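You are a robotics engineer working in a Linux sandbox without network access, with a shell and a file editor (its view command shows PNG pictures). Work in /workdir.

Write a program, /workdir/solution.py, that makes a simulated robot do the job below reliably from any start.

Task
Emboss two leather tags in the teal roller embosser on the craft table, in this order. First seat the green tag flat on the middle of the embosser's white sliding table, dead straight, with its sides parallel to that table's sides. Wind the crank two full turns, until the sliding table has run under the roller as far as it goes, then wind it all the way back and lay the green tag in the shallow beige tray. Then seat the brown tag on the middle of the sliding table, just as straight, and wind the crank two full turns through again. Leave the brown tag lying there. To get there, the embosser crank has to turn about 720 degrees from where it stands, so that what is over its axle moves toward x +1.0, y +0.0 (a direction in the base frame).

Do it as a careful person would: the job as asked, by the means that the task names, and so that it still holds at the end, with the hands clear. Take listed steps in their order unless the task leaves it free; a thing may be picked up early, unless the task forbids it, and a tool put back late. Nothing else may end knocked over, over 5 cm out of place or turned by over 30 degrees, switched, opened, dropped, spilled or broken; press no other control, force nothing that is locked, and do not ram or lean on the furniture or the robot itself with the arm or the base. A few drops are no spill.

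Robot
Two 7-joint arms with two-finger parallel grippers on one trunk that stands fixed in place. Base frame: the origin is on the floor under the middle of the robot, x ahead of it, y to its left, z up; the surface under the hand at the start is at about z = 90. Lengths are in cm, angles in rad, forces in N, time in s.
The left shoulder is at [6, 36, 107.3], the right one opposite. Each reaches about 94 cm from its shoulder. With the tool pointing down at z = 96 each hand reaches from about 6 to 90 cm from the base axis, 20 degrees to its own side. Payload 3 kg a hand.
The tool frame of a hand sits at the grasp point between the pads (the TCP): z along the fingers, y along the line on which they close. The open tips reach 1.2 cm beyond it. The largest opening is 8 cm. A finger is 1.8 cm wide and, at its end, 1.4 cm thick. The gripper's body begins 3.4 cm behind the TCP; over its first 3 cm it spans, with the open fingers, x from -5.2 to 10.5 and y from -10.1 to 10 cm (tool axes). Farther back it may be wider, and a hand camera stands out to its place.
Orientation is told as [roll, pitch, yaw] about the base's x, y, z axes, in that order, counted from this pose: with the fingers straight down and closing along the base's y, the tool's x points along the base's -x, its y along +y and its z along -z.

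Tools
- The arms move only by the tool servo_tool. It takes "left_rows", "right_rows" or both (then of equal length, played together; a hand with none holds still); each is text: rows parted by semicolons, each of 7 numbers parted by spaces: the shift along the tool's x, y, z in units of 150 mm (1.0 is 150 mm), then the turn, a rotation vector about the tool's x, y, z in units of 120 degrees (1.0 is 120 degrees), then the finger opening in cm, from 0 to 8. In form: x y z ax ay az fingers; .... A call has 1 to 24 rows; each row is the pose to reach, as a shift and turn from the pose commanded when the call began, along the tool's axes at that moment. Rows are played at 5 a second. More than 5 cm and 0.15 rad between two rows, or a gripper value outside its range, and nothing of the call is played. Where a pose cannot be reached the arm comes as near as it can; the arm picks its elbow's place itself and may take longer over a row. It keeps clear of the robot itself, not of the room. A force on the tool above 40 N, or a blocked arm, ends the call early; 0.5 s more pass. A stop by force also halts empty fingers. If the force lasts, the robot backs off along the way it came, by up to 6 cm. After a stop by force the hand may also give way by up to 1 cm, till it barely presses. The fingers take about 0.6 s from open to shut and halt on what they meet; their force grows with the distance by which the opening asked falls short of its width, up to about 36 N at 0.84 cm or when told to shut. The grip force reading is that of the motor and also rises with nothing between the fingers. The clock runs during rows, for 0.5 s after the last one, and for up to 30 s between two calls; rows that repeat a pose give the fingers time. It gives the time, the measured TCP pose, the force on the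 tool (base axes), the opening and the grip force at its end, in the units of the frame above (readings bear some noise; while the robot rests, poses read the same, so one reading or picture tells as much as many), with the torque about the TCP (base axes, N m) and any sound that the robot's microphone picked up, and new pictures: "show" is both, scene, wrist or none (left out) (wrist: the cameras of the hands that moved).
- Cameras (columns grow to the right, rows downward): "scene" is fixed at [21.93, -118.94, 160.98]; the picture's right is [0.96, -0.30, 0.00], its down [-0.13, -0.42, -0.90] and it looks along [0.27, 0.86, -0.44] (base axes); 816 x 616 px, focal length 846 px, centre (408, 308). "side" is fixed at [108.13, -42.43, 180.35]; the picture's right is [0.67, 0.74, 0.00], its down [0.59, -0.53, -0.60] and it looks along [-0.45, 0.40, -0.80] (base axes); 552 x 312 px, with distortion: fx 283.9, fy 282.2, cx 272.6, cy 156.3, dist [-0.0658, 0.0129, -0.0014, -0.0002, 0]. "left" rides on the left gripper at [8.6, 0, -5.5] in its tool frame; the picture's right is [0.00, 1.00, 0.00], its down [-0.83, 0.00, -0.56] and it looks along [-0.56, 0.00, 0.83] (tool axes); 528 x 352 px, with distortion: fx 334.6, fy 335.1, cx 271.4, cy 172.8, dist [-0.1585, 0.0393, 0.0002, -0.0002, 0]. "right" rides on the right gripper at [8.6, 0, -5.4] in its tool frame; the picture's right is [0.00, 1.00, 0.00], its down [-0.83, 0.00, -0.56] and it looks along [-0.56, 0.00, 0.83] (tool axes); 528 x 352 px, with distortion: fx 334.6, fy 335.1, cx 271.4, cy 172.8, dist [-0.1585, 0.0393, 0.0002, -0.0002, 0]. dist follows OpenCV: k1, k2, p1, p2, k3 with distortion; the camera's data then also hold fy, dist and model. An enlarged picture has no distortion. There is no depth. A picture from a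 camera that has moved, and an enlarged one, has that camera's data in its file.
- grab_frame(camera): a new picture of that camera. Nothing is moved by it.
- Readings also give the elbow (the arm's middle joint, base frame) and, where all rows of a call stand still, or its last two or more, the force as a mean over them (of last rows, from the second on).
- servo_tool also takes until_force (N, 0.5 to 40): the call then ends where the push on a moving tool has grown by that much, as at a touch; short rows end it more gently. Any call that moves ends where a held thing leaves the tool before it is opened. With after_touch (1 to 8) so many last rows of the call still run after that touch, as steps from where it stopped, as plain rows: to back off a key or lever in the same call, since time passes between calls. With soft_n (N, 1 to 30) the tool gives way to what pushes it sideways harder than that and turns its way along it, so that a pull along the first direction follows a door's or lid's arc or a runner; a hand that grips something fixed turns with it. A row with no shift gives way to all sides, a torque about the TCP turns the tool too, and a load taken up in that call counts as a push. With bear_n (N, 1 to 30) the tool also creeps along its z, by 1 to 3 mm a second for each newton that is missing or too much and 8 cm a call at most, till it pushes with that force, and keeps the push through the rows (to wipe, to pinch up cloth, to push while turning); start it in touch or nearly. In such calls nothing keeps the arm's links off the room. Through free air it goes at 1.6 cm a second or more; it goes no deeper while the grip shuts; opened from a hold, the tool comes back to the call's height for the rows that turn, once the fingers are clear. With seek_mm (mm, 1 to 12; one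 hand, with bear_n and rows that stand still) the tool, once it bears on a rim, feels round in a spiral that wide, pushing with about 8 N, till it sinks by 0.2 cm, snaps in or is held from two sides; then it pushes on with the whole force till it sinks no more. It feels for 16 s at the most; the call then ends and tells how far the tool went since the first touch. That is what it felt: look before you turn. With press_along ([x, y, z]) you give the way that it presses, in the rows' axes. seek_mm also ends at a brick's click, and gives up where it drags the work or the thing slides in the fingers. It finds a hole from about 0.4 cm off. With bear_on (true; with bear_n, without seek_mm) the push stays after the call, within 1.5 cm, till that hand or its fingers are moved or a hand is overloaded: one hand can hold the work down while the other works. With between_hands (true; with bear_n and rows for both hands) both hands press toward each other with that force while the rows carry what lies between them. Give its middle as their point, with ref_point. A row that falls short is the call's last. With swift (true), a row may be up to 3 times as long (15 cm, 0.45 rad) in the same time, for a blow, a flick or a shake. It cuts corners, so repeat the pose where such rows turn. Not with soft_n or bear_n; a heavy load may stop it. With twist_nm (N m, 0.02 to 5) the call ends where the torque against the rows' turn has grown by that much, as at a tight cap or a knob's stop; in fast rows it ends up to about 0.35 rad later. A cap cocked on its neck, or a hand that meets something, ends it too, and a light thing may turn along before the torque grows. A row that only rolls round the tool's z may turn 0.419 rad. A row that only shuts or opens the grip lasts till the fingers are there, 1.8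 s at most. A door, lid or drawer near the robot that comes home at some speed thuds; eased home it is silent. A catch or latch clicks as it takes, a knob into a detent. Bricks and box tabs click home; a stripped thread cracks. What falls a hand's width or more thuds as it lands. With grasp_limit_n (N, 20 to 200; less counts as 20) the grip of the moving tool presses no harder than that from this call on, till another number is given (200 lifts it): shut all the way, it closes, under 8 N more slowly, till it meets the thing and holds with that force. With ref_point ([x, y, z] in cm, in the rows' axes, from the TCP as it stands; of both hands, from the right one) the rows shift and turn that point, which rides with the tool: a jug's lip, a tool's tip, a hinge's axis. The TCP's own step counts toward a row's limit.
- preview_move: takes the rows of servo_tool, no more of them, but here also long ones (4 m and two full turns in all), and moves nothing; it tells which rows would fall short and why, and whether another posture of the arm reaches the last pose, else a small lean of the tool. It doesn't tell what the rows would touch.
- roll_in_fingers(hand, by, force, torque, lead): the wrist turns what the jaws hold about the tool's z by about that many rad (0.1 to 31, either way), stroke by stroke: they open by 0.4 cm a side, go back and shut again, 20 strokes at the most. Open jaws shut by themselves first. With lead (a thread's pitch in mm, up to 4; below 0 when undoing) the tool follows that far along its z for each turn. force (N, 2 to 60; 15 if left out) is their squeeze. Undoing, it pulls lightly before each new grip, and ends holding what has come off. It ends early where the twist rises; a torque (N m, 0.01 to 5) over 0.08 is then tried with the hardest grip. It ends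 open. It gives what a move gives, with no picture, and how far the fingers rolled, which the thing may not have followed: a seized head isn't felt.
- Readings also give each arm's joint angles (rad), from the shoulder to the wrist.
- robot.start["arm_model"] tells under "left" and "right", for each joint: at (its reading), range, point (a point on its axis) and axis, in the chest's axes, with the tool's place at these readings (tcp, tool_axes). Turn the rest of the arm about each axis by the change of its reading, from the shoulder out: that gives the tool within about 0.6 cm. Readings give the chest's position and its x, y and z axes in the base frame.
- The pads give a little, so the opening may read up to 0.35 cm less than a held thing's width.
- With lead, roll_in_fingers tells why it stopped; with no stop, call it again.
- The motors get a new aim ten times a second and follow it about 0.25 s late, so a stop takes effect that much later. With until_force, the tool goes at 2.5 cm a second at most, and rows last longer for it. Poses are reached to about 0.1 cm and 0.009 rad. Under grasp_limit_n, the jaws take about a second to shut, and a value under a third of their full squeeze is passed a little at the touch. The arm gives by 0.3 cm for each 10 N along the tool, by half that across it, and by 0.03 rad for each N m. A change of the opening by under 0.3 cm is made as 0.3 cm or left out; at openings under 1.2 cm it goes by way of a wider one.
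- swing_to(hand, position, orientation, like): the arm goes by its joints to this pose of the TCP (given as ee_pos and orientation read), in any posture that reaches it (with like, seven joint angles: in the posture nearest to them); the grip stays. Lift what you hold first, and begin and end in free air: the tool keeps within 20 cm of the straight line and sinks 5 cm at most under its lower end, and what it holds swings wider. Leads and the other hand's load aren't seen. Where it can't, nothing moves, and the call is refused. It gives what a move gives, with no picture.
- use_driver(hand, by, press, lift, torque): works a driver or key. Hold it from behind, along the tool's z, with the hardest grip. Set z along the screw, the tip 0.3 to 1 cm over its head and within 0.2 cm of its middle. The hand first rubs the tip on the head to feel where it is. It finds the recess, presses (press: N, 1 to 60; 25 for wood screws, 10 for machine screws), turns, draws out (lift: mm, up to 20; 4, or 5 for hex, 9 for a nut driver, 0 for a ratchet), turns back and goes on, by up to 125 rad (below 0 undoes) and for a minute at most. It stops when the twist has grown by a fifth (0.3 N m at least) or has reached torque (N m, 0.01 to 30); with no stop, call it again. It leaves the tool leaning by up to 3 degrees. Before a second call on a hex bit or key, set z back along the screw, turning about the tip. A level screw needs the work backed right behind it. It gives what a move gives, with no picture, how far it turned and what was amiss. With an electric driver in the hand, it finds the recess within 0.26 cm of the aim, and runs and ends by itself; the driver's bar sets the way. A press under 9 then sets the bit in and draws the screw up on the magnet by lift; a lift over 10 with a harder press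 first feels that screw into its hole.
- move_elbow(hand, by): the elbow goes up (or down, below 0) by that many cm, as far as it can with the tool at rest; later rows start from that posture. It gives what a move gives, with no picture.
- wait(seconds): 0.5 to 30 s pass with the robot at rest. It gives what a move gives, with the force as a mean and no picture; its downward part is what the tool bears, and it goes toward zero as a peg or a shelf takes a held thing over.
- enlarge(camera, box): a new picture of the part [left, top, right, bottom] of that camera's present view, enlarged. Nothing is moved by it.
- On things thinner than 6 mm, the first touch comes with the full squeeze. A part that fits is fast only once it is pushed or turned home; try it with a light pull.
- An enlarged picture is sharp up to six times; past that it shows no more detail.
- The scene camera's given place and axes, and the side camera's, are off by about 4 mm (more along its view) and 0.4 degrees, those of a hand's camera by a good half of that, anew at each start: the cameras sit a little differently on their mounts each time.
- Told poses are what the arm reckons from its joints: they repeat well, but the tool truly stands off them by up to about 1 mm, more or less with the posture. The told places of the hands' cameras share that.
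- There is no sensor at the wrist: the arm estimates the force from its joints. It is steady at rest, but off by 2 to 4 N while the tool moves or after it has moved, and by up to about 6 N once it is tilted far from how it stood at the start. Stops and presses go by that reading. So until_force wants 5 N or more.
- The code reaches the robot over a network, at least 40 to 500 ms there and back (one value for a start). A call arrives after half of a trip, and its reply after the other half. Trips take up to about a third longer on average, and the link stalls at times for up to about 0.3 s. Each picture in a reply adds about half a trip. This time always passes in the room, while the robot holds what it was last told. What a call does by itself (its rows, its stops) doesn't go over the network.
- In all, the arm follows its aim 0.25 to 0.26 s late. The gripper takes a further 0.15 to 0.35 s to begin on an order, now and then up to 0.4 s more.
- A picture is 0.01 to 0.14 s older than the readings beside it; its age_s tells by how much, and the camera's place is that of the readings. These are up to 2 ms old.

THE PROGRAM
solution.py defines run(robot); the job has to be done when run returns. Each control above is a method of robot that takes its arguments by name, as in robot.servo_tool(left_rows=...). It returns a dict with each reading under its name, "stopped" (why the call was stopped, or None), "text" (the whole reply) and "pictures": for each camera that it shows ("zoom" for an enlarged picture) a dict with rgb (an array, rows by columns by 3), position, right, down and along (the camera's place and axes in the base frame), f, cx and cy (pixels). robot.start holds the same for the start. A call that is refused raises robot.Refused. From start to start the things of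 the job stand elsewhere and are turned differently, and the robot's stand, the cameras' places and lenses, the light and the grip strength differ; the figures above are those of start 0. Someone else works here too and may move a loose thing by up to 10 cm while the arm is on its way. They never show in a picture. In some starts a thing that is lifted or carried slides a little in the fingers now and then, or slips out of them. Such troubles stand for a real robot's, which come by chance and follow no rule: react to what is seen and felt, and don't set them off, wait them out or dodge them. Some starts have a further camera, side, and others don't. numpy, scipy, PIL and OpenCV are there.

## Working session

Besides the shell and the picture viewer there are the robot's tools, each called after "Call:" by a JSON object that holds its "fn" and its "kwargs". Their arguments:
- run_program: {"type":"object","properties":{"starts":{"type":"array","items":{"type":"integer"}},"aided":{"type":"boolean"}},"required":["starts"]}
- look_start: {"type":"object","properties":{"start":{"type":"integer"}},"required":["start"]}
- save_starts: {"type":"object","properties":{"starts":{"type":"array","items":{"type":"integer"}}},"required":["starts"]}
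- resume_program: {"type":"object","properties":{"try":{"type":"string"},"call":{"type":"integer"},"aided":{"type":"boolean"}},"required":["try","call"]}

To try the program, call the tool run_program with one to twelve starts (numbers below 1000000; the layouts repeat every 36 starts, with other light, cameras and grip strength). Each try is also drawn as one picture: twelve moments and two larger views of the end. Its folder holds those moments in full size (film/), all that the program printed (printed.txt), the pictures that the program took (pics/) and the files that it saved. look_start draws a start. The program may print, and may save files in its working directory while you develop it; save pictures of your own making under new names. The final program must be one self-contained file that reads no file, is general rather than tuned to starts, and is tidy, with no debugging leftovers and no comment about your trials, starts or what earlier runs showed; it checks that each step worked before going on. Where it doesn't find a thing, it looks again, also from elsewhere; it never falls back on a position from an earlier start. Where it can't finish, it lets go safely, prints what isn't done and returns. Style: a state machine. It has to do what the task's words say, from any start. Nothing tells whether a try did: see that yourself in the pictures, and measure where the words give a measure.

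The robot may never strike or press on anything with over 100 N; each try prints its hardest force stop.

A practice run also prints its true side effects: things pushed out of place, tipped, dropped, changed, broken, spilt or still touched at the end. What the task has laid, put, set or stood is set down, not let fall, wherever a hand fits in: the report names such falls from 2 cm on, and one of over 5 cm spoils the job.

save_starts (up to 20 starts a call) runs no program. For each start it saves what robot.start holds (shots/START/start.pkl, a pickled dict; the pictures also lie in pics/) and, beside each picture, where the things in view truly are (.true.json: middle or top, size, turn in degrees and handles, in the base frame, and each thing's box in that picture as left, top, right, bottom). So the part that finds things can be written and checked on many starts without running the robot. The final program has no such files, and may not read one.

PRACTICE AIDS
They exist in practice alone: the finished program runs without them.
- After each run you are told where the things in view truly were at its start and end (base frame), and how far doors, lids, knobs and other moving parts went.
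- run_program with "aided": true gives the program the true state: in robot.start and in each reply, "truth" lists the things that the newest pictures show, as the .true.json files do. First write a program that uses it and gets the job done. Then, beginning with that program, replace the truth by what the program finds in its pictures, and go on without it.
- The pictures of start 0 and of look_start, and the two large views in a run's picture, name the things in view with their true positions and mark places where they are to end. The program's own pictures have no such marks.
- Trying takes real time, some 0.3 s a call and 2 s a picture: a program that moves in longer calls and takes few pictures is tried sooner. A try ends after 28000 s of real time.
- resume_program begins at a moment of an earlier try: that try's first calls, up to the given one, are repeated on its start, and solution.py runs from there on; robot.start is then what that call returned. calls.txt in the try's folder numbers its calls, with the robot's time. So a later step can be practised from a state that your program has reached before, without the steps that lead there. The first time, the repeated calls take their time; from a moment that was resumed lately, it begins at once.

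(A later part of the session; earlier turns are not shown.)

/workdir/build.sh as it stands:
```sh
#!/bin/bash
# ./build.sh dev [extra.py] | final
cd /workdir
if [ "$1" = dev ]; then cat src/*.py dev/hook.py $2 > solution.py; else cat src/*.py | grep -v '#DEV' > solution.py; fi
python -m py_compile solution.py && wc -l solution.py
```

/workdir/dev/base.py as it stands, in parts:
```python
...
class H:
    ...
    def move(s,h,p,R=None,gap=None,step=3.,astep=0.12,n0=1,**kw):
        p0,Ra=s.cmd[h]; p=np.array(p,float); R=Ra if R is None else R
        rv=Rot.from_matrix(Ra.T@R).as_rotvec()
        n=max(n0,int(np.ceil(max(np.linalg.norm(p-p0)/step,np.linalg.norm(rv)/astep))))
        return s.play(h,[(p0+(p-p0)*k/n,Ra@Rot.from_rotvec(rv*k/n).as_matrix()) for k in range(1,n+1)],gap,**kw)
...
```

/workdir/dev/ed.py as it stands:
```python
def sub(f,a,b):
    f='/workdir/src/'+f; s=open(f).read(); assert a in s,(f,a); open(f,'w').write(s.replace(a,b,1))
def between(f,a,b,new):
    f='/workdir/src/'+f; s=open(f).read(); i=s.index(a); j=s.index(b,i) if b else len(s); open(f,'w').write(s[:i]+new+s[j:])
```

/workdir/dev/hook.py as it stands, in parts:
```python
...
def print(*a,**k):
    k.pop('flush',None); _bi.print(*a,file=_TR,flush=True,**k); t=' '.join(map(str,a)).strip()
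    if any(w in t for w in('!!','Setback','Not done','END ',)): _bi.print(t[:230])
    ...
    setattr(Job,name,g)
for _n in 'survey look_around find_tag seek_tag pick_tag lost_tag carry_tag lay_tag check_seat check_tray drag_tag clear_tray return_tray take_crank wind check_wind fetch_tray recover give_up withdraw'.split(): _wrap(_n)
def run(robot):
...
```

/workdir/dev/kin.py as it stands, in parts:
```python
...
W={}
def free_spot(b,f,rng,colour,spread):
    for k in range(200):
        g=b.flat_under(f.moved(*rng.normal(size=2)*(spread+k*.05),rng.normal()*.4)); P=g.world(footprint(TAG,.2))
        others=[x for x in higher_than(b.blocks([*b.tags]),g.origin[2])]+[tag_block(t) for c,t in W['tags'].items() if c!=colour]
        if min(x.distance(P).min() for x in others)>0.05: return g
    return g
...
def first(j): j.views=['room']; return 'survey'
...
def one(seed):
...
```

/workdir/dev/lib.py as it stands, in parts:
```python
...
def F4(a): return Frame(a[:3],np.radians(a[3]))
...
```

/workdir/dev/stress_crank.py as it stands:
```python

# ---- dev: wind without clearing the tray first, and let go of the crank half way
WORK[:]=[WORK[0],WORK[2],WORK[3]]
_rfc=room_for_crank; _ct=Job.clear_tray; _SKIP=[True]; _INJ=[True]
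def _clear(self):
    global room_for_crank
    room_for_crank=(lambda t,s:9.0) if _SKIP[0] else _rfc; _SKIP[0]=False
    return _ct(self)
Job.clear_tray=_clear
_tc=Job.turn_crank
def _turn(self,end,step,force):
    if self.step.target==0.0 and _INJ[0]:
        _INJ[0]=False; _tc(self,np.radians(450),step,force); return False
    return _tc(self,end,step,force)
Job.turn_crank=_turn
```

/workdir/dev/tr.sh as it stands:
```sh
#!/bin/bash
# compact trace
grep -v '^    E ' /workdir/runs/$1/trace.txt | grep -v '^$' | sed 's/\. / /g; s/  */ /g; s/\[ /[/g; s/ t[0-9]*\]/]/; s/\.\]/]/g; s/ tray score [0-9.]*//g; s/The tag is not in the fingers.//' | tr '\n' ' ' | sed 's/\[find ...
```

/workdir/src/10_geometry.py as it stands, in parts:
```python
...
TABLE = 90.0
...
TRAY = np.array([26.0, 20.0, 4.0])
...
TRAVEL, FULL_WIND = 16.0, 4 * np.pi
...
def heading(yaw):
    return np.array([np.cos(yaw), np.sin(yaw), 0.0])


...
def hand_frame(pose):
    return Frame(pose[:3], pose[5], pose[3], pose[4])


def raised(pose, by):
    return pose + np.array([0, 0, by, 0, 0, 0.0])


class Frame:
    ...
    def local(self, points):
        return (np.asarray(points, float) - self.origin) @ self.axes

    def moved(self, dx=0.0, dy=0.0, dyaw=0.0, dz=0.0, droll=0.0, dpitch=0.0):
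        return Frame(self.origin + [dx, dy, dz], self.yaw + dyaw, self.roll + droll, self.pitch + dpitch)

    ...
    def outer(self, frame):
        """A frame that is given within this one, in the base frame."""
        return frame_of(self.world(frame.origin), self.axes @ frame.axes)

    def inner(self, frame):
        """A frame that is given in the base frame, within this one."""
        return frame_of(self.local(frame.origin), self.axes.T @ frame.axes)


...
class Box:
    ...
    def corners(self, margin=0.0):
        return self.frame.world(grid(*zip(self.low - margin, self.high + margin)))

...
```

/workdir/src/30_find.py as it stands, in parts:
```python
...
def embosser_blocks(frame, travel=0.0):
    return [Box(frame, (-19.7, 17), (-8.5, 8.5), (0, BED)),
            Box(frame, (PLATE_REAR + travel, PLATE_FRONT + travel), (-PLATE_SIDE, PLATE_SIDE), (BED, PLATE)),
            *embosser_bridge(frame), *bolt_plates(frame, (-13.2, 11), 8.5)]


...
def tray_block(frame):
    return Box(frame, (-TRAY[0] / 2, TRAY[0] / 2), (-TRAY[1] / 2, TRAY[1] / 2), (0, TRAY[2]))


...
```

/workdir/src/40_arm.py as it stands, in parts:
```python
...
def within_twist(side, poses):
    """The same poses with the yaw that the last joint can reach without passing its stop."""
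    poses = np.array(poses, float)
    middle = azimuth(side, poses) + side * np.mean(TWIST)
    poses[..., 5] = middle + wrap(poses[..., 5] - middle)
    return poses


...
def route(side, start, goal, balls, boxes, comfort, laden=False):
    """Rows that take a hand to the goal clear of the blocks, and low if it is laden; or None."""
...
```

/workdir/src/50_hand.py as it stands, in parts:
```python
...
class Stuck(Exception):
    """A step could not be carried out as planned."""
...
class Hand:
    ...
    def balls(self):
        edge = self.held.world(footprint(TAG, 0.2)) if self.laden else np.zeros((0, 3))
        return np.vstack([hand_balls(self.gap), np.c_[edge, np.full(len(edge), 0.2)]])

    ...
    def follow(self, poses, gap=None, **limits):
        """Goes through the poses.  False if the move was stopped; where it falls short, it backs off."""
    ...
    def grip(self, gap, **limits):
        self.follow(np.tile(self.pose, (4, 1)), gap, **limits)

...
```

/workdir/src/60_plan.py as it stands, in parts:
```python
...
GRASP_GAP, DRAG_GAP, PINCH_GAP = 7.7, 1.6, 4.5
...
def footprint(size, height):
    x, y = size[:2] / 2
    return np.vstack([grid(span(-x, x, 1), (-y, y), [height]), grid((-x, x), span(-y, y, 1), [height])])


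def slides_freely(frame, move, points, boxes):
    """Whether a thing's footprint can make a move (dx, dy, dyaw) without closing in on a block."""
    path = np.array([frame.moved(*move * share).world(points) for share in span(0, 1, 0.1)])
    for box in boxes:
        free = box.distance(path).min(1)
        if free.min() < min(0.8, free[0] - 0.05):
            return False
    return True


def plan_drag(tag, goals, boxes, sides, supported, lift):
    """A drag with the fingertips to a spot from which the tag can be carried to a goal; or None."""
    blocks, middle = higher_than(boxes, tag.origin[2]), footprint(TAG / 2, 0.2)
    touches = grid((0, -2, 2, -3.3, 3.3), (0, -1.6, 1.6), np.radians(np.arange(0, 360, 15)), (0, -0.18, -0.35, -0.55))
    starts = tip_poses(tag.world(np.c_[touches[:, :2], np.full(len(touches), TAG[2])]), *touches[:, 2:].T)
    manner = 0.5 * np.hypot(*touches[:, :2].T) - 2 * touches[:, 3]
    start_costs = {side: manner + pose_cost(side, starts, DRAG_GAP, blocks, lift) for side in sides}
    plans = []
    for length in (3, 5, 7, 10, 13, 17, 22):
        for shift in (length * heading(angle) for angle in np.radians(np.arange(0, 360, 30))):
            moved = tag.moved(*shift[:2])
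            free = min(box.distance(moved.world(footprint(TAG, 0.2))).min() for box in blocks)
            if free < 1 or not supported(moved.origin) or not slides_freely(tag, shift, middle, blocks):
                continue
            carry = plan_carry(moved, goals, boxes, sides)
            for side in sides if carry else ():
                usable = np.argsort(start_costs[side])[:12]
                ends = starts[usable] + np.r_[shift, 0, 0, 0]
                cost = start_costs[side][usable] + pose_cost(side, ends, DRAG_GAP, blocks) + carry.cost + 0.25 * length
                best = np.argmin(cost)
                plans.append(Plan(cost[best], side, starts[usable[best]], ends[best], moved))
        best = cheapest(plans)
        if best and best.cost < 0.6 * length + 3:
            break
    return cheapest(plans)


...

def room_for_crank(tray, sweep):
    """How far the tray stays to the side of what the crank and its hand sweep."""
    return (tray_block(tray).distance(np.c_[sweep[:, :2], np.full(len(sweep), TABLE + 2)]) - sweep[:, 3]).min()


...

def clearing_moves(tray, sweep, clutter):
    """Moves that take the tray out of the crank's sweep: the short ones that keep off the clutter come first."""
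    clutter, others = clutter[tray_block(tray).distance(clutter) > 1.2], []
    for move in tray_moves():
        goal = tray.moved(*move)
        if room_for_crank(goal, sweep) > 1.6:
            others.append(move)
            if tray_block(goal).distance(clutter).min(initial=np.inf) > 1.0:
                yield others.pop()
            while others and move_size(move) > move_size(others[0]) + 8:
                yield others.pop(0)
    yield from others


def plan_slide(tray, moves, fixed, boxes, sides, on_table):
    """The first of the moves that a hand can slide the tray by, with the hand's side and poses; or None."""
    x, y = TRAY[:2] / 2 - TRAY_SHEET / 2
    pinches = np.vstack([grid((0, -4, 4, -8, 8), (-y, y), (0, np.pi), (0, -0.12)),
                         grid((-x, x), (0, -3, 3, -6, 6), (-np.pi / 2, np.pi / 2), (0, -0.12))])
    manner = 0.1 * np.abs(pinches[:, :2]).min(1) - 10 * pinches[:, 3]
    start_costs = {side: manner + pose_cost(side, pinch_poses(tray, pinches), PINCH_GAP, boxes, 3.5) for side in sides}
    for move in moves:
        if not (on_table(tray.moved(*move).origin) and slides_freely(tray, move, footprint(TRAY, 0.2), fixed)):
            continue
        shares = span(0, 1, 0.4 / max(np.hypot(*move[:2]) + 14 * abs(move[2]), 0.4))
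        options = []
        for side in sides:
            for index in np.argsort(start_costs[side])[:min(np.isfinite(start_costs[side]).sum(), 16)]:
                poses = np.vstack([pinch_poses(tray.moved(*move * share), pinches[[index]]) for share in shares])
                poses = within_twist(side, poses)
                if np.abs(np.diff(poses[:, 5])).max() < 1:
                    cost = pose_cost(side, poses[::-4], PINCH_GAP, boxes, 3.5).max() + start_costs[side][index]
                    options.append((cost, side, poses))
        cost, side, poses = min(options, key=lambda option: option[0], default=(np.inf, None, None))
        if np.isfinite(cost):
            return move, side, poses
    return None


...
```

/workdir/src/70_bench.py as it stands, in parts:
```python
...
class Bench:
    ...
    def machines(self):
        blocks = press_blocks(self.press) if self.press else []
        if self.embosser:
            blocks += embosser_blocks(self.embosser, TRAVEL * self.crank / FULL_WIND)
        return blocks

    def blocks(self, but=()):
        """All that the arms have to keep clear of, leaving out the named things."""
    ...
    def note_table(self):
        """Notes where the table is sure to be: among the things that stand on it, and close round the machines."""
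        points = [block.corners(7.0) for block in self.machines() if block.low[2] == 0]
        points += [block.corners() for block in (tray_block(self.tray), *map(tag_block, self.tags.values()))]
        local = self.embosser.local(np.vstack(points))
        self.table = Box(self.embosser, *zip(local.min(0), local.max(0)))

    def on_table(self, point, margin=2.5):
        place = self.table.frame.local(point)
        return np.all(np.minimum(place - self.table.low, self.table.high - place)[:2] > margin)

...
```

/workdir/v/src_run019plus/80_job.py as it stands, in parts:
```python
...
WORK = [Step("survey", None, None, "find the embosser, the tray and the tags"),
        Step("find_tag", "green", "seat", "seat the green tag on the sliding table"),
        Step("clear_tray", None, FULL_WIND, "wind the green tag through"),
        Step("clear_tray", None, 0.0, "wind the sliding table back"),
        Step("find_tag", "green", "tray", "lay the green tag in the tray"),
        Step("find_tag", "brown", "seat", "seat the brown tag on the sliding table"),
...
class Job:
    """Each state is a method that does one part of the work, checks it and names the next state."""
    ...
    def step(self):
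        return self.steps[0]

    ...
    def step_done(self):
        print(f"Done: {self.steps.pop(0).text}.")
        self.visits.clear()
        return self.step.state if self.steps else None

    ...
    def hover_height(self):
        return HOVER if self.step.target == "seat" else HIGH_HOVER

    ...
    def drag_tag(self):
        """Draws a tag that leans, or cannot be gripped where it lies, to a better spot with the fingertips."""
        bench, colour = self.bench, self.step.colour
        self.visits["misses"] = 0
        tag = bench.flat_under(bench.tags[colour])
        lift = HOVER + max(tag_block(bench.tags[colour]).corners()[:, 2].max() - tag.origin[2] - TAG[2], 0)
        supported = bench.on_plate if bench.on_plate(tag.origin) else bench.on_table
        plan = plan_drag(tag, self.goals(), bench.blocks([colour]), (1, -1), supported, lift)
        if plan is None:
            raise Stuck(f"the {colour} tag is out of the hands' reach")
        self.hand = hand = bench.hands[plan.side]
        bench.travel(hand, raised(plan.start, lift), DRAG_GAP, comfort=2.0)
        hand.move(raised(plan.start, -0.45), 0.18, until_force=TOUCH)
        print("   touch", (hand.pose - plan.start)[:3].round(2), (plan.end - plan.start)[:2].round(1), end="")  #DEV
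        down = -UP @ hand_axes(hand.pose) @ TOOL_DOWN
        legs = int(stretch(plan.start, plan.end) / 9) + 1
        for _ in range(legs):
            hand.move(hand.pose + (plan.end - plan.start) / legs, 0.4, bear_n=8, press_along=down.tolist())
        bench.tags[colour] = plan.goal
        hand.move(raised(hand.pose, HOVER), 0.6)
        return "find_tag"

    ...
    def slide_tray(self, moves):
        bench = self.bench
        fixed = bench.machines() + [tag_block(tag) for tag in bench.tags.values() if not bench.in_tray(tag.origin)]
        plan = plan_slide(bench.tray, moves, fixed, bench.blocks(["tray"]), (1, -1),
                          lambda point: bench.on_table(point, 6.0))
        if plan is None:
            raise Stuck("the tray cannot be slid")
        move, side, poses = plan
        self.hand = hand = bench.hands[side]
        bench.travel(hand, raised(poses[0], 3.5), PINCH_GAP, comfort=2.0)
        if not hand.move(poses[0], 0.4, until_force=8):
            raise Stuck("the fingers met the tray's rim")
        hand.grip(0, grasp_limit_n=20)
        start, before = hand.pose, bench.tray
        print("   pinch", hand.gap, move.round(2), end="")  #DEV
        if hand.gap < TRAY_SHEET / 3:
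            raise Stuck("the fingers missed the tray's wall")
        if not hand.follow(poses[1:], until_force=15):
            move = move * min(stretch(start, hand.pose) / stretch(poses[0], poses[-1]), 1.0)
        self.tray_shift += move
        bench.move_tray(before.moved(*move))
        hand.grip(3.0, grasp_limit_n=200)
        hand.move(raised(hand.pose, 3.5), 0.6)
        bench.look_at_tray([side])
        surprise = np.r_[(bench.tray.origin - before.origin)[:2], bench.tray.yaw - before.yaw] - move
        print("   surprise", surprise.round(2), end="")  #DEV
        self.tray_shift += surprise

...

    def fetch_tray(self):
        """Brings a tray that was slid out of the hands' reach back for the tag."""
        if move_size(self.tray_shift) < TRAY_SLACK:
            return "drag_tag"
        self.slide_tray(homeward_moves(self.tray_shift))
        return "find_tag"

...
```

View /workdir/v/dead.png

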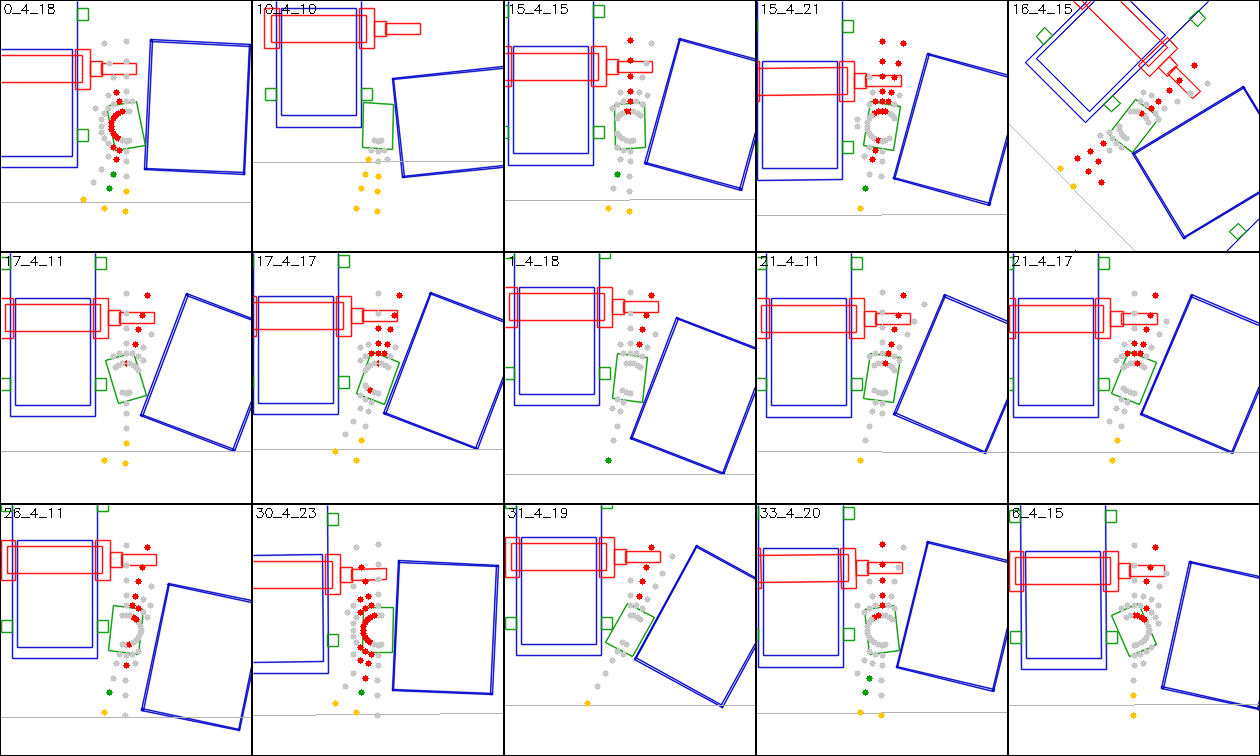

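```bash
cd /workdir && export OMP_NUM_THREADS=1 OPENBLAS_NUM_THREADS=1; rm -rf v/dead; mkdir v/dead; cp /tmp/dead*_*.pkl v/dead/; cat > /tmp/e.py <<'E'
exec(open('/workdir/dev/ed.py').read())
sub('70_bench.py','''        points = [block.corners(7.0) for block in self.machines() if block.low[2] == 0]
''','''        machines = self.machines() + embosser_blocks(self.embosser, TRAVEL)
        points = [block.corners(7.0) for block in machines]
''')
sub('60_plan.py','''    for length in (3, 5, 7, 10, 13, 17, 22):
        for shift in (length * heading(angle) for angle in np.radians(np.arange(0, 360, 30))):
''','''    for length in (3, 5, 7, 9, 11, 13, 15, 18, 22):
        for shift in (length * heading(angle) for angle in np.radians(np.arange(0, 360, 15 if length > 5 else 30))):
''')
sub('60_plan.py','''def slides_freely(frame, move, points, boxes):''','''def slides_freely(frame, move, points, boxes, margin=0.8):''')
sub('60_plan.py','''min(0.8, free[0] - 0.05)''','''min(margin, free[0] - 0.05)''')
sub('60_plan.py','''def room_for_crank(tray, sweep):
    """How far the tray stays to the side of what the crank and its hand sweep."""
    return (tray_block(tray).distance(np.c_[sweep[:, :2], np.full(len(sweep), TABLE + 2)]) - sweep[:, 3]).min()
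''','''def room_by_tray(tray, balls):
    """How far the tray stays to the side of the balls."""
    return (tray_block(tray).distance(np.c_[balls[:, :2], np.full(len(balls), TABLE + 2)]) - balls[:, 3]).min()
''')
sub('60_plan.py','''def clearing_moves(tray, sweep, clutter):
    """Moves that take the tray out of the crank's sweep: the short ones that keep off the clutter come first."""
''','''def clearing_moves(tray, balls, clutter):
    """Moves that take the tray clear of the balls: the short ones that keep off the clutter come first."""
''')
sub('60_plan.py','room_for_crank(goal, sweep)','room_by_tray(goal, balls)')
sub('60_plan.py','''def plan_slide(tray, moves, fixed, boxes, sides, on_table):
    """The first of the moves that a hand can slide the tray by, with the hand's side and poses; or None."""
''','''def plan_slide(tray, moves, boxes, sides):
    """The first of the moves that a hand can slide the tray by, with the hand's side and poses; or None."""
''')
sub('60_plan.py','''        if not (on_table(tray.moved(*move).origin) and slides_freely(tray, move, footprint(TRAY, 0.2), fixed)):
            continue
''','')
sub('80_job.py','''        plan = plan_slide(bench.tray, moves, fixed, bench.blocks(["tray"]), (1, -1),
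                          lambda point: bench.on_table(point, 7.0))
''','''        margin = 0.2 if self.visits["setbacks"] else 0.8
        free = (move for move in moves if bench.on_table(bench.tray.moved(*move).origin, 6.0)
                and slides_freely(bench.tray, move, footprint(TRAY, 0.2), fixed, margin))
        plan = plan_slide(bench.tray, free, bench.blocks(["tray"]), (1, -1))
''')
s=open('/workdir/src/80_job.py').read().replace('room_for_crank','room_by_tray'); open('/workdir/src/80_job.py','w').write(s)
sub('80_job.py','''            raise Stuck(f"the {colour} tag is out of the hands' reach")
''','''            return "make_room"
''')
sub('80_job.py','''    def fetch_tray(self):''','''    def make_room(self):
        """Slides the tray farther from a tag that it hems in."""
        bench, place = self.bench, self.bench.tags[self.step.colour].origin
        distance = room_by_tray(bench.tray, np.array([[*place, 0]]))
        if not 0 < distance < 14:
            raise Stuck(f"the {self.step.colour} tag is out of the hands' reach")
        self.slide_tray(clearing_moves(bench.tray, np.array([[*place, distance + 2]]), bench.clutter))
        return "find_tag"

    def fetch_tray(self):''')
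E
python /tmp/e.py; sed -i 's/ fetch_tray / fetch_tray make_room /' dev/kin.py dev/hook.py; sed -i 's/room_for_crank/room_by_tray/g' dev/stress_crank.py; cat > dev/forced.py <<'E'
# forced.py K N: kin runs with the green tag dropped at the recorded dead ends
import sys; _k,_n=map(int,sys.argv[1:3]); sys.argv=['x']; __name__='k'
exec(open('/workdir/dev/kin.py').read())
_c=Job.carry_tag; D={}
def carry(j):
    if j.step.target=='tray' and D:
        b=j.bench; g=b.embosser.outer(F4(D['E']).inner(F4(D['tags']['green']))); D.clear()
        g=free_spot(b,g,W['rng'],'green',0.05); W['tags']['green']=b.tags['green']=g; W['held']=j.hand.held=None; W['drops']+=1
        j.hand.move(raised(j.hand.pose,2),.5,GRASP_GAP); return 'find_tag'
    return _c(j)
Job.carry_tag=carry
for f in sorted(glob.glob('/workdir/v/dead/*.pkl'))[_k::_n]:
    D.update(pickle.load(open(f,'rb'))); n=f.split('dead/dead')[1][:-4]; print(n,end=' '); one(int(n.split('_')[0]))
E
(nohup python dev/forced.py 0 2 > /tmp/f0.txt 2>&1 &); (nohup python dev/forced.py 1 2 > /tmp/f1.txt 2>&1 &); sleep 570; cat /tmp/f0.txt /tmp/f1.txt
```

```text
0_4_18 0 0 ok drops 1 drags 2 slides 2 rows 1653 spare 2.1 gap 31.0 tray 0.0 0 cpu 28 
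10_4_10 10 10 ok drops 1 drags 1 slides 4 rows 2129 spare 2.2 gap 13.0 tray 0.0 0 cpu 32 
15_4_15 15 15 ok drops 1 drags 2 slides 2 rows 1733 spare 1.8 gap 9.8 tray 0.0 0 cpu 27 
15_4_21 15 15 ok drops 1 drags 2 slides 3 rows 1921 spare 1.8 gap 9.8 tray 0.0 0 cpu 32 {'Setback in make_room: the tray cannot be slid': 1}
16_4_15 16 16 ok drops 1 drags 1 slides 4 rows 2098 spare 0.1 gap 17.2 tray 0.0 0 cpu 34 
17_4_11 17 17 ok drops 1 drags 2 slides 2 rows 1614 spare 1.6 gap 12.2 tray 0.0 0 cpu 24 
17_4_17 17 17 ok drops 1 drags 1 slides 3 rows 1779 spare 2.4 gap 12.2 tray 0.0 0 cpu 36 {'Setback in make_room: the tray cannot be slid': 1}
1_4_18 1 1 ok drops 1 drags 2 slides 3 rows 1916 spare 2.4 gap 11.0 tray 0.0 0 cpu 39 
21_4_11 21 21 ok drops 1 drags 2 slides 3 rows 1925 spare 2.3 gap 14.8 tray 0.0 0 cpu 35 
21_4_17 21 21 ok drops 1 drags 2 slides 3 rows 1816 spare 3.7 gap 17.2 tray 0.0 0 cpu 29 
26_4_11 26 26 ok drops 1 drags 2 slides 2 rows 1652 spare 2.6 gap 16.6 tray 0.0 0 cpu 27 
30_4_23 30 30 ok drops 1 drags 2 slides 2 rows 1651 spare 0.1 gap 26.2 tray 0.0 0 cpu 28 
31_4_19 31 31 ok drops 1 drags 2 slides 3 rows 1795 spare 2.2 gap 26.9 tray 0.0 12 cpu 32 
33_4_20 33 33 ok drops 1 drags 2 slides 2 rows 1640 spare 2.5 gap 25.9 tray 1.0 0 cpu 25 
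6_4_15 6 6 ok drops 1 drags 1 slides 5 rows 2257 spare 2.5 gap 8.6 tray 1.0 0 cpu 33 
6_4_20 6 6 ok drops 1 drags 1 slides 2 rows 1722 spare 2.5 gap 25.7 tray 1.0 0 cpu 28 
0_4_21 0 0 ok drops 1 drags 2 slides 2 rows 1653 spare 2.1 gap 31.0 tray 0.0 0 cpu 27 
10_4_13 10 10 ok drops 1 drags 1 slides 4 rows 2125 spare 2.0 gap 13.0 tray 0.0 0 cpu 31 
15_4_18 15 15 ok drops 1 drags 2 slides 2 rows 1739 spare 1.8 gap 9.8 tray 0.0 0 cpu 28 
16_4_12 16 16 ok drops 1 drags 1 slides 5 rows 2265 spare -0.1 gap 17.2 tray 0.0 0 cpu 39 
16_4_18 16 16 ok drops 1 drags 1 slides 4 rows 2110 spare -0.2 gap 17.2 tray 0.0 0 cpu 38 
17_4_14 17 17 ok drops 1 drags 2 slides 4 rows 1960 spare 0.6 gap 12.2 tray 1.0 0 cpu 35 
1_4_13 1 1 ok drops 1 drags 2 slides 3 rows 1915 spare 2.5 gap 11.0 tray 0.0 0 cpu 37 
20_4_16 20 20 ok drops 1 drags 2 slides 2 rows 1670 spare 1.3 gap 26.3 tray 0.0 0 cpu 31 
21_4_14 21 21 ok drops 1 drags 2 slides 3 rows 1816 spare 4.0 gap 17.3 tray 0.0 0 cpu 31 
21_4_20 21 21 ok drops 1 drags 2 slides 2 rows 1658 spare 4.0 gap 26.2 tray 0.0 0 cpu 28 
26_4_14 26 26 ok drops 1 drags 2 slides 2 rows 1658 spare 2.6 gap 16.6 tray 0.0 0 cpu 28 
31_4_13 31 31 ok drops 1 drags 2 slides 3 rows 1977 spare 2.7 gap 9.1 tray 1.0 0 cpu 32 
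33_4_17 33 33 ok drops 1 drags 2 slides 2 rows 1647 spare 2.5 gap 25.9 tray 1.0 0 cpu 27 
3_4_21 3 3 ok drops 1 drags 2 slides 2 rows 1802 spare 2.7 gap 16.5 tray 0.0 0 cpu 32 
6_4_18 6 6 ok drops 1 drags 2 slides 2 rows 1735 spare 2.5 gap 25.7 tray 1.0 0 cpu 28 
```

```bash
cd /workdir && export OMP_NUM_THREADS=1 OPENBLAS_NUM_THREADS=1; cat > dev/stress_gap.py <<'E'

# ---- dev: no winding; the green tag is let fall between the embosser and the tray
WORK[:]=[WORK[0],WORK[1],WORK[2],WORK[4]]
Job.take_crank=lambda self:self.step_done()
_oc=Job.carry_tag; _DROP=[True]
def _carry(self):
    b,h=self.bench,self.hand
    if self.step.target!='tray' or not _DROP[0]: return _oc(self)
    _DROP[0]=False
    rows=route(h.side,h.pose,within_twist(h.side,raised(self.plan.end,self.hover_height())),h.balls,b.blocks([self.step.colour]),2.0,True)
    V=np.array([b.embosser.local(hand_frame(r).outer(h.held).origin)[1] for r in rows]); k=np.argmin(np.abs(V+14.5))
    b.parked.pop(h.side,None); h.follow(rows[:k+1]); held=h.held; h.held=None; h.grip(8); h.held=held
    print('\n  DROP at',b.embosser.local(hand_frame(h.pose).outer(held).origin).round(1),end='')
    return 'lost_tag'
Job.carry_tag=_carry
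E
./build.sh dev dev/stress_gap.py; (nohup python dev/kin.py 0 72 1 > /tmp/kin_a.txt 2>&1 &)
```

```text
1760 solution.py
```

Call:
{"fn": "run_program", "kwargs": {"starts": [10,15,16,21,31,6], "aided": true}}

```text
start 10: the program ran to its end; ended at 387 s after 142 calls; force stops 0; side effects: none; picture: runs/022_start10/film.png
truly, at the start (base frame, cm): leather tag middle [73.3, 28.0, 90.2], turned -136.0 degrees; embosser table top [53.5, 5.0, 95.0], turned -90.0 degrees; embosser crank middle [65.0, -9.7, 105.3], turned to 0.0 degrees (shut 0.0, open 720.0); finished work tray top [55.7, -23.4, 90.2], turned -121.0 degrees; leather tag middle [49.5, 40.0, 90.2], turned 23.0 degrees; embosser yoke middle [65.0, 5.0, 101.2], slid to -0.0 (shut 0.0, open 0.8); embosser table middle [58.3, 5.0, 94.5], slid to 0.0 (shut 0.0, open 16.0); embosser roller middle [65.0, 5.0, 97.8], turned to 0.0 degrees (shut 0.0, open 360.0); finished work tray middle [55.7, -23.4, 92.0], turned -121.0 degrees; badge press lever middle [59.2, -58.1, 127.0], turned to -0.0 degrees (shut 0.0, open 65.0); badge press ram middle [59.0, -52.0, 105.1], slid to -0.0 (shut 0.0, open 5.0)
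truly, at the end (base frame, cm): leather tag middle [54.2, -22.8, 90.6], turned 160.0 degrees; embosser table top [53.5, 5.0, 95.0], turned -90.0 degrees; embosser crank middle [65.0, -9.7, 105.3], turned to 0.0 degrees (shut 0.0, open 720.0); finished work tray top [55.0, -23.6, 90.2], turned -122.0 degrees; leather tag middle [49.5, 40.0, 90.2], turned 23.0 degrees; badge press lever middle [59.2, -58.1, 127.0], turned to -0.0 degrees (shut 0.0, open 65.0); badge press ram middle [59.0, -52.0, 105.1], slid to -0.0 (shut 0.0, open 5.0)
truly, parts that move: embosser crank turns from 0 (shut) to 720 (open) degrees: 0 at the start, 0 to 0 on the way, 0 at the end; embosser yoke slides from 0 (shut) to 8 (open) mm: -0 at the start, -0 to -0 on the way, -0 at the end; embosser table slides from 0 (shut) to 160 (open) mm: 0 at the start, 0 to 0 on the way, 0 at the end; embosser roller turns from 0 (shut) to 360 (open) degrees: 0 at the start, 0 to 0 on the way, 0 at the end; badge press lever turns from 0 (shut) to 65 (open) degrees: -0 at the start, -0 to -0 on the way, -0 at the end; badge press ram slides from 0 (shut) to 50 (open) mm: -0 at the start, -0 to -0 on the way, -0 at the end; craft pen drawer slides from 0 (shut) to 368 (open) mm: 0 at the start, 0 to 0 on the way, 0 at the end
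END calls 142 t 387.1 max elbow dev 9.4 cpu 51

start 15: the program ran to its end; ended at 255 s after 86 calls; force stops 0; side effects: none; picture: runs/022_start15/film.png
truly, at the start (base frame, cm): leather tag middle [50.2, 26.7, 90.2], turned 2.0 degrees; embosser table top [53.5, 5.0, 95.0], turned -90.0 degrees; embosser crank middle [65.0, -9.7, 105.3], turned to 0.0 degrees (shut 0.0, open 720.0); finished work tray top [55.7, -23.6, 90.2], turned 152.0 degrees; leather tag middle [47.8, 37.0, 90.2], turned -165.0 degrees; finished work tray middle [55.7, -23.6, 92.0], turned 152.0 degrees; badge press ram middle [59.0, -52.0, 105.1], slid to -0.0 (shut 0.0, open 5.0); embosser yoke middle [65.0, 5.0, 101.2], slid to -0.0 (shut 0.0, open 0.8); badge press lever middle [59.2, -58.1, 127.0], turned to -0.0 degrees (shut 0.0, open 65.0); embosser roller middle [65.0, 5.0, 97.8], turned to 0.0 degrees (shut 0.0, open 360.0); embosser table middle [58.3, 5.0, 94.5], slid to 0.0 (shut 0.0, open 16.0)
truly, at the end (base frame, cm): leather tag middle [54.8, -23.5, 90.6], turned 151.0 degrees; embosser table top [53.5, 5.0, 95.0], turned -90.0 degrees; embosser crank middle [65.0, -9.7, 105.3], turned to 0.0 degrees (shut 0.0, open 720.0); finished work tray top [55.3, -23.5, 90.2], turned 151.0 degrees; leather tag middle [47.8, 37.0, 90.2], turned -165.0 degrees; badge press lever middle [59.2, -58.1, 127.0], turned to -0.0 degrees (shut 0.0, open 65.0); badge press ram middle [59.0, -52.0, 105.1], slid to -0.0 (shut 0.0, open 5.0)
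truly, parts that move: embosser crank turns from 0 (shut) to 720 (open) degrees: 0 at the start, 0 to 0 on the way, 0 at the end; badge press ram slides from 0 (shut) to 50 (open) mm: -0 at the start, -0 to -0 on the way, -0 at the end; embosser yoke slides from 0 (shut) to 8 (open) mm: -0 at the start, -0 to -0 on the way, -0 at the end; badge press lever turns from 0 (shut) to 65 (open) degrees: -0 at the start, -0 to -0 on the way, -0 at the end; embosser roller turns from 0 (shut) to 360 (open) degrees: 0 at the start, 0 to 0 on the way, 0 at the end; embosser table slides from 0 (shut) to 160 (open) mm: 0 at the start, 0 to 0 on the way, 0 at the end; craft pen drawer slides from 0 (shut) to 368 (open) mm: 0 at the start, 0 to 0 on the way, 0 at the end
END calls 86 t 255.2 max elbow dev 4.3 cpu 42

start 16: the program ran to its end; ended at 321 s after 115 calls; force stops 0; side effects: none; picture: runs/022_start16/film.png
truly, at the start (base frame, cm): leather tag middle [52.0, -20.7, 90.2], turned -78.0 degrees; embosser table top [44.9, -37.8, 95.0], turned -135.0 degrees; embosser crank middle [42.6, -56.4, 105.3], turned to 0.0 degrees (shut 0.0, open 720.0); finished work tray top [28.4, -60.7, 90.2], turned 108.0 degrees; leather tag middle [55.4, -6.4, 90.2], turned -58.0 degrees; embosser yoke middle [53.0, -46.0, 101.2], slid to -0.0 (shut 0.0, open 0.8); embosser roller middle [53.0, -46.0, 97.8], turned to 0.0 degrees (shut 0.0, open 360.0); embosser table middle [48.3, -41.2, 94.5], slid to 0.0 (shut 0.0, open 16.0); finished work tray middle [28.4, -60.7, 92.0], turned 108.0 degrees
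truly, at the end (base frame, cm): leather tag middle [25.0, -58.6, 90.6], turned -52.0 degrees; embosser table top [44.9, -37.8, 95.0], turned -135.0 degrees; embosser crank middle [42.6, -56.4, 105.3], turned to 0.0 degrees (shut 0.0, open 720.0); finished work tray top [28.1, -61.1, 90.2], turned 108.0 degrees; leather tag middle [55.4, -6.4, 90.2], turned -58.0 degrees; embosser yoke middle [53.0, -46.0, 101.2], slid to -0.0 (shut 0.0, open 0.8); embosser roller middle [53.0, -46.0, 97.8], turned to 0.0 degrees (shut 0.0, open 360.0); embosser table middle [48.3, -41.2, 94.5], slid to 0.0 (shut 0.0, open 16.0); finished work tray middle [28.1, -61.1, 92.0], turned 108.0 degrees
truly, parts that move: embosser crank turns from 0 (shut) to 720 (open) degrees: 0 at the start, 0 to 0 on the way, 0 at the end; embosser yoke slides from 0 (shut) to 8 (open) mm: -0 at the start, -0 to -0 on the way, -0 at the end; embosser roller turns from 0 (shut) to 360 (open) degrees: 0 at the start, 0 to 0 on the way, 0 at the end; embosser table slides from 0 (shut) to 160 (open) mm: 0 at the start, 0 to 0 on the way, 0 at the end; badge press lever turns from 0 (shut) to 65 (open) degrees: -0 at the start, -0 to -0 on the way, -0 at the end; badge press ram slides from 0 (shut) to 50 (open) mm: -0 at the start, -0 to -0 on the way, -0 at the end; craft pen drawer slides from 0 (shut) to 368 (open) mm: 0 at the start, 0 to 0 on the way, 0 at the end
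END calls 115 t 321.0 max elbow dev 9.2 cpu 54

start 21: the program ran to its end; ended at 290 s after 97 calls; force stops 0; side effects: none; picture: runs/022_start21/film.png
truly, at the start (base frame, cm): leather tag middle [56.1, 20.6, 90.2], turned -42.0 degrees; embosser table top [58.5, 5.0, 95.0], turned -90.0 degrees; embosser crank middle [70.0, -9.8, 105.3], turned to 0.0 degrees (shut 0.0, open 720.0); finished work tray top [60.0, -25.5, 90.2], turned -22.0 degrees; leather tag middle [54.0, 35.7, 90.2], turned 33.0 degrees; finished work tray middle [60.0, -25.5, 92.0], turned -22.0 degrees; badge press ram middle [64.0, -52.0, 105.1], slid to -0.0 (shut 0.0, open 5.0); embosser yoke middle [70.0, 5.0, 101.2], slid to -0.0 (shut 0.0, open 0.8); badge press lever middle [64.2, -58.1, 127.0], turned to -0.0 degrees (shut 0.0, open 65.0); embosser table middle [63.3, 5.0, 94.5], slid to 0.0 (shut 0.0, open 16.0); embosser roller middle [70.0, 5.0, 97.8], turned to 0.0 degrees (shut 0.0, open 360.0)
truly, at the end (base frame, cm): leather tag middle [59.5, -25.9, 90.6], turned 166.0 degrees; embosser table top [58.5, 5.0, 95.0], turned -90.0 degrees; embosser crank middle [70.0, -9.8, 105.3], turned to 0.0 degrees (shut 0.0, open 720.0); finished work tray top [60.0, -25.7, 90.2], turned -21.0 degrees; leather tag middle [54.0, 35.7, 90.2], turned 33.0 degrees; badge press lever middle [64.2, -58.1, 127.0], turned to -0.0 degrees (shut 0.0, open 65.0); badge press ram middle [64.0, -52.0, 105.1], slid to -0.0 (shut 0.0, open 5.0)
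truly, parts that move: embosser crank turns from 0 (shut) to 720 (open) degrees: 0 at the start, 0 to 0 on the way, 0 at the end; badge press ram slides from 0 (shut) to 50 (open) mm: -0 at the start, -0 to -0 on the way, -0 at the end; embosser yoke slides from 0 (shut) to 8 (open) mm: -0 at the start, -0 to -0 on the way, -0 at the end; badge press lever turns from 0 (shut) to 65 (open) degrees: -0 at the start, -0 to -0 on the way, -0 at the end; embosser table slides from 0 (shut) to 160 (open) mm: 0 at the start, 0 to 0 on the way, 0 at the end; embosser roller turns from 0 (shut) to 360 (open) degrees: 0 at the start, 0 to 0 on the way, 0 at the end; craft pen drawer slides from 0 (shut) to 368 (open) mm: 0 at the start, 0 to 0 on the way, 0 at the end
!!STOP 23 stopped in row 22 (left hand): the held thing left the tool; the commanded pose is now the measured one [57.3   4.96 98.69  0.01 -0.    0.  ] [0.7, -0.5, 0.9]
END calls 97 t 289.3 max elbow dev 12.0 cpu 48

start 31: the program ran to its end; ended at 273 s after 98 calls; force stops 0; side effects: none; picture: runs/022_start31/film.png
truly, at the start (base frame, cm): leather tag middle [65.8, 22.8, 90.2], turned -149.0 degrees; embosser table top [53.5, 0.0, 95.0], turned -90.0 degrees; embosser crank middle [65.0, -14.8, 105.3], turned to 0.0 degrees (shut 0.0, open 720.0); finished work tray top [58.2, -29.0, 90.2], turned 126.0 degrees; leather tag middle [40.5, 37.7, 90.2], turned -87.0 degrees; finished work tray middle [58.2, -29.0, 92.0], turned 126.0 degrees; embosser yoke middle [65.0, 0.0, 101.2], slid to -0.0 (shut 0.0, open 0.8); embosser table middle [58.3, 0.0, 94.5], slid to 0.0 (shut 0.0, open 16.0); badge press ram middle [59.0, -57.0, 105.1], slid to -0.0 (shut 0.0, open 5.0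); embosser roller middle [65.0, 0.0, 97.8], turned to 0.0 degrees (shut 0.0, open 360.0); badge press lever middle [59.2, -63.1, 127.0], turned to -0.0 degrees (shut 0.0, open 65.0)
truly, at the end (base frame, cm): leather tag middle [53.7, -32.3, 90.6], turned -38.0 degrees; embosser table top [53.5, 0.0, 95.0], turned -90.0 degrees; embosser crank middle [65.0, -14.8, 105.3], turned to 0.0 degrees (shut 0.0, open 720.0); finished work tray top [56.5, -29.7, 90.2], turned 133.0 degrees; leather tag middle [40.5, 37.7, 90.2], turned -87.0 degrees; badge press lever middle [59.2, -63.1, 127.0], turned to -0.0 degrees (shut 0.0, open 65.0); badge press ram middle [59.0, -57.0, 105.1], slid to -0.0 (shut 0.0, open 5.0); finished work tray middle [56.5, -29.7, 92.0], turned 133.0 degrees
truly, parts that move: embosser crank turns from 0 (shut) to 720 (open) degrees: 0 at the start, 0 to 0 on the way, 0 at the end; embosser yoke slides from 0 (shut) to 8 (open) mm: -0 at the start, -0 to -0 on the way, -0 at the end; embosser table slides from 0 (shut) to 160 (open) mm: 0 at the start, 0 to 0 on the way, 0 at the end; badge press ram slides from 0 (shut) to 50 (open) mm: -0 at the start, -0 to -0 on the way, -0 at the end; embosser roller turns from 0 (shut) to 360 (open) degrees: 0 at the start, 0 to 0 on the way, 0 at the end; badge press lever turns from 0 (shut) to 65 (open) degrees: -0 at the start, -0 to -0 on the way, -0 at the end; craft pen drawer slides from 0 (shut) to 368 (open) mm: 0 at the start, 0 to 0 on the way, 0 at the end
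Setback in return_tray: the tray cannot be slid
END calls 98 t 273.3 max elbow dev 6.0 cpu 44

start 6: the program ran to its end; ended at 340 s after 130 calls; force stops 0; side effects: none; picture: runs/022_start6/film.png
truly, at the start (base frame, cm): leather tag middle [53.0, 24.3, 90.2], turned 162.0 degrees; embosser table top [53.5, 5.0, 95.0], turned -90.0 degrees; embosser crank middle [65.0, -9.7, 105.3], turned to 0.0 degrees (shut 0.0, open 720.0); finished work tray top [59.9, -20.5, 90.2], turned 64.0 degrees; leather tag middle [46.6, 36.7, 90.2], turned -45.0 degrees; embosser yoke middle [65.0, 5.0, 101.2], slid to -0.0 (shut 0.0, open 0.8); finished work tray middle [59.9, -20.5, 92.0], turned 64.0 degrees; embosser roller middle [65.0, 5.0, 97.8], turned to 0.0 degrees (shut 0.0, open 360.0); badge press ram middle [59.0, -52.0, 105.1], slid to -0.0 (shut 0.0, open 5.0); embosser table middle [58.3, 5.0, 94.5], slid to 0.0 (shut 0.0, open 16.0); badge press lever middle [59.2, -58.1, 127.0], turned to -0.0 degrees (shut 0.0, open 65.0)
truly, at the end (base frame, cm): leather tag middle [59.2, -21.4, 90.6], turned -115.0 degrees; embosser table top [53.5, 5.0, 95.0], turned -90.0 degrees; embosser crank middle [65.1, -9.7, 105.3], turned to 0.9 degrees (shut 0.0, open 720.0); finished work tray top [59.5, -21.4, 90.2], turned 66.0 degrees; leather tag middle [46.6, 36.7, 90.2], turned -45.0 degrees; badge press lever middle [59.2, -58.1, 127.0], turned to -0.0 degrees (shut 0.0, open 65.0); badge press ram middle [59.0, -52.0, 105.1], slid to -0.0 (shut 0.0, open 5.0)
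truly, parts that move: embosser crank turns from 0 (shut) to 720 (open) degrees: 0 at the start, 0 to 0.9 on the way, 0.9 at the end; embosser yoke slides from 0 (shut) to 8 (open) mm: -0 at the start, -0 to -0 on the way, -0 at the end; embosser roller turns from 0 (shut) to 360 (open) degrees: 0 at the start, 0 to 0 on the way, 0 at the end; badge press ram slides from 0 (shut) to 50 (open) mm: -0 at the start, -0 to -0 on the way, -0 at the end; embosser table slides from 0 (shut) to 160 (open) mm: 0 at the start, 0 to 0.2 on the way, 0.2 at the end; badge press lever turns from 0 (shut) to 65 (open) degrees: -0 at the start, -0 to -0 on the way, -0 at the end; craft pen drawer slides from 0 (shut) to 368 (open) mm: 0 at the start, 0 to 0 on the way, 0 at the end
Setback in clear_tray: the tray cannot be slid
Setback in make_room: the tray cannot be slid
END calls 130 t 339.6 max elbow dev 10.8 cpu 60
```

```bash
cd /workdir; dev/tr.sh 022_start6 420; pgrep -af kin.py; cat /tmp/kin_a.txt | grep -v "ok.*cpu [0-9]* $"; wc -l /tmp/kin_a.txt
```

```text
[survey c0] plate [1 0.59 197 ]Done: find the embosser, the tray and the tags. 
[find c5] tag 90.0 [1 0.31 180 ] [pick c8] tag 90.0 [1 0.38 180 ] touch [0.05 -0.06 0.02] [-1 -1.7 -2 ] [carry c14] [lay c16] in hand [1 0.27 91 ] [0.06 0.02 -0.05] [-0.23 0 -0.27] touch [0.028 0.019 -0.06 0 -0.005 -0 ] [-0.7 -2.3 -0.7] [check_seat c21] plate [1 0.19 197 ] tag 95.0 [1 0.2 180 ]The green tag lies 0.20 cm off the middle and 0.27 degrees off straight. Done: seat the green tag on the sliding table. 
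[clear c23] room -3.1Setback in clear_tray: the tray cannot be slid [recover c26] 
[clear c27] room -3.1 pinch 0.3 [-14 -4 0.44] surprise [-0.4 1 -0 ] 
[clear c41] room 2.2Done: wind the green tag through. 
[find c45] tag 95.0 [1 0.34 180 ] [pick c49] tag 95.0 [1 0.63 180 ] touch [0 0.01 0.09] [-0.8 2.1 2.8]  DROP at [-15.5 -14.8 6.3] [lost c57] 
[find c58] tag 90.0 [0.73 1.07 171 ] free [0.84 0.81 180 ] [47.8 -7.9 90.8] [4 9] [pick c62] [drag c62] [make_room c62]Setback in make_room: the tray cannot be slid [recover c62] 
[find c64] tag 90.0 [0.73 1.08 171 ] free [0.93 0.72 180 ] [47.7 -8 91.3] [2 11] [pick c68] [drag c68] [make_room c68] pinch 0.3 [12 0 -0.65] surprise [-0.8 -0.2 0.1] 
[find c77] tag 90.0 [0.58 1.21 164 ] free [0.79 0.87 180 ] [47.8 -7.4 95.1] [7 -27] [pick c81] tag 90.0 [0.77 0.88 160 ] [pick c83] [drag c83] [make_room c83] pinch 0.3 [13 -1 0.22] surprise [-0.2 0.2 -0.01] 
[find c92] tag 90.0 [0.81 0.79 165 ] free [0.91 0.64 180 ] [48.5 -6.6 90.8] [-0 -7] [pick c96] [drag c96] touch [0.04 -0 0.03] [-1.8 -6.8] 
[find c100] tag 90.0 [1 0.26 180 ] [pick c104] tag 90.0 [1 0.39 180 ] touch [0.05 -0.02 0.04] [1 1.9 0.6] [carry c110] [lay c112] touch [-0.042 0.005 0.05 0.002 0 -0.003] [1.1 1.5 -0.1] [check_tray c116] tag 90.4 [1 0.23 180 ]Done: lay the green tag in the tray. [return_tray c118] pinch 0.3 [-3.63 4 -0.42] surprise [0 0.4 -0.02] [return_tray c129]Done: leave the tray where it stood. [withdraw c129]Done: take the hand

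23 23 ok drops 0 drags 0 slides 1 rows 1324 spare 2.6 gap 24.3 tray 0.0 -12 cpu 20 {'Setback in return_tray: the tray cannot be slid': 1}
41 /tmp/kin_a.txt
```

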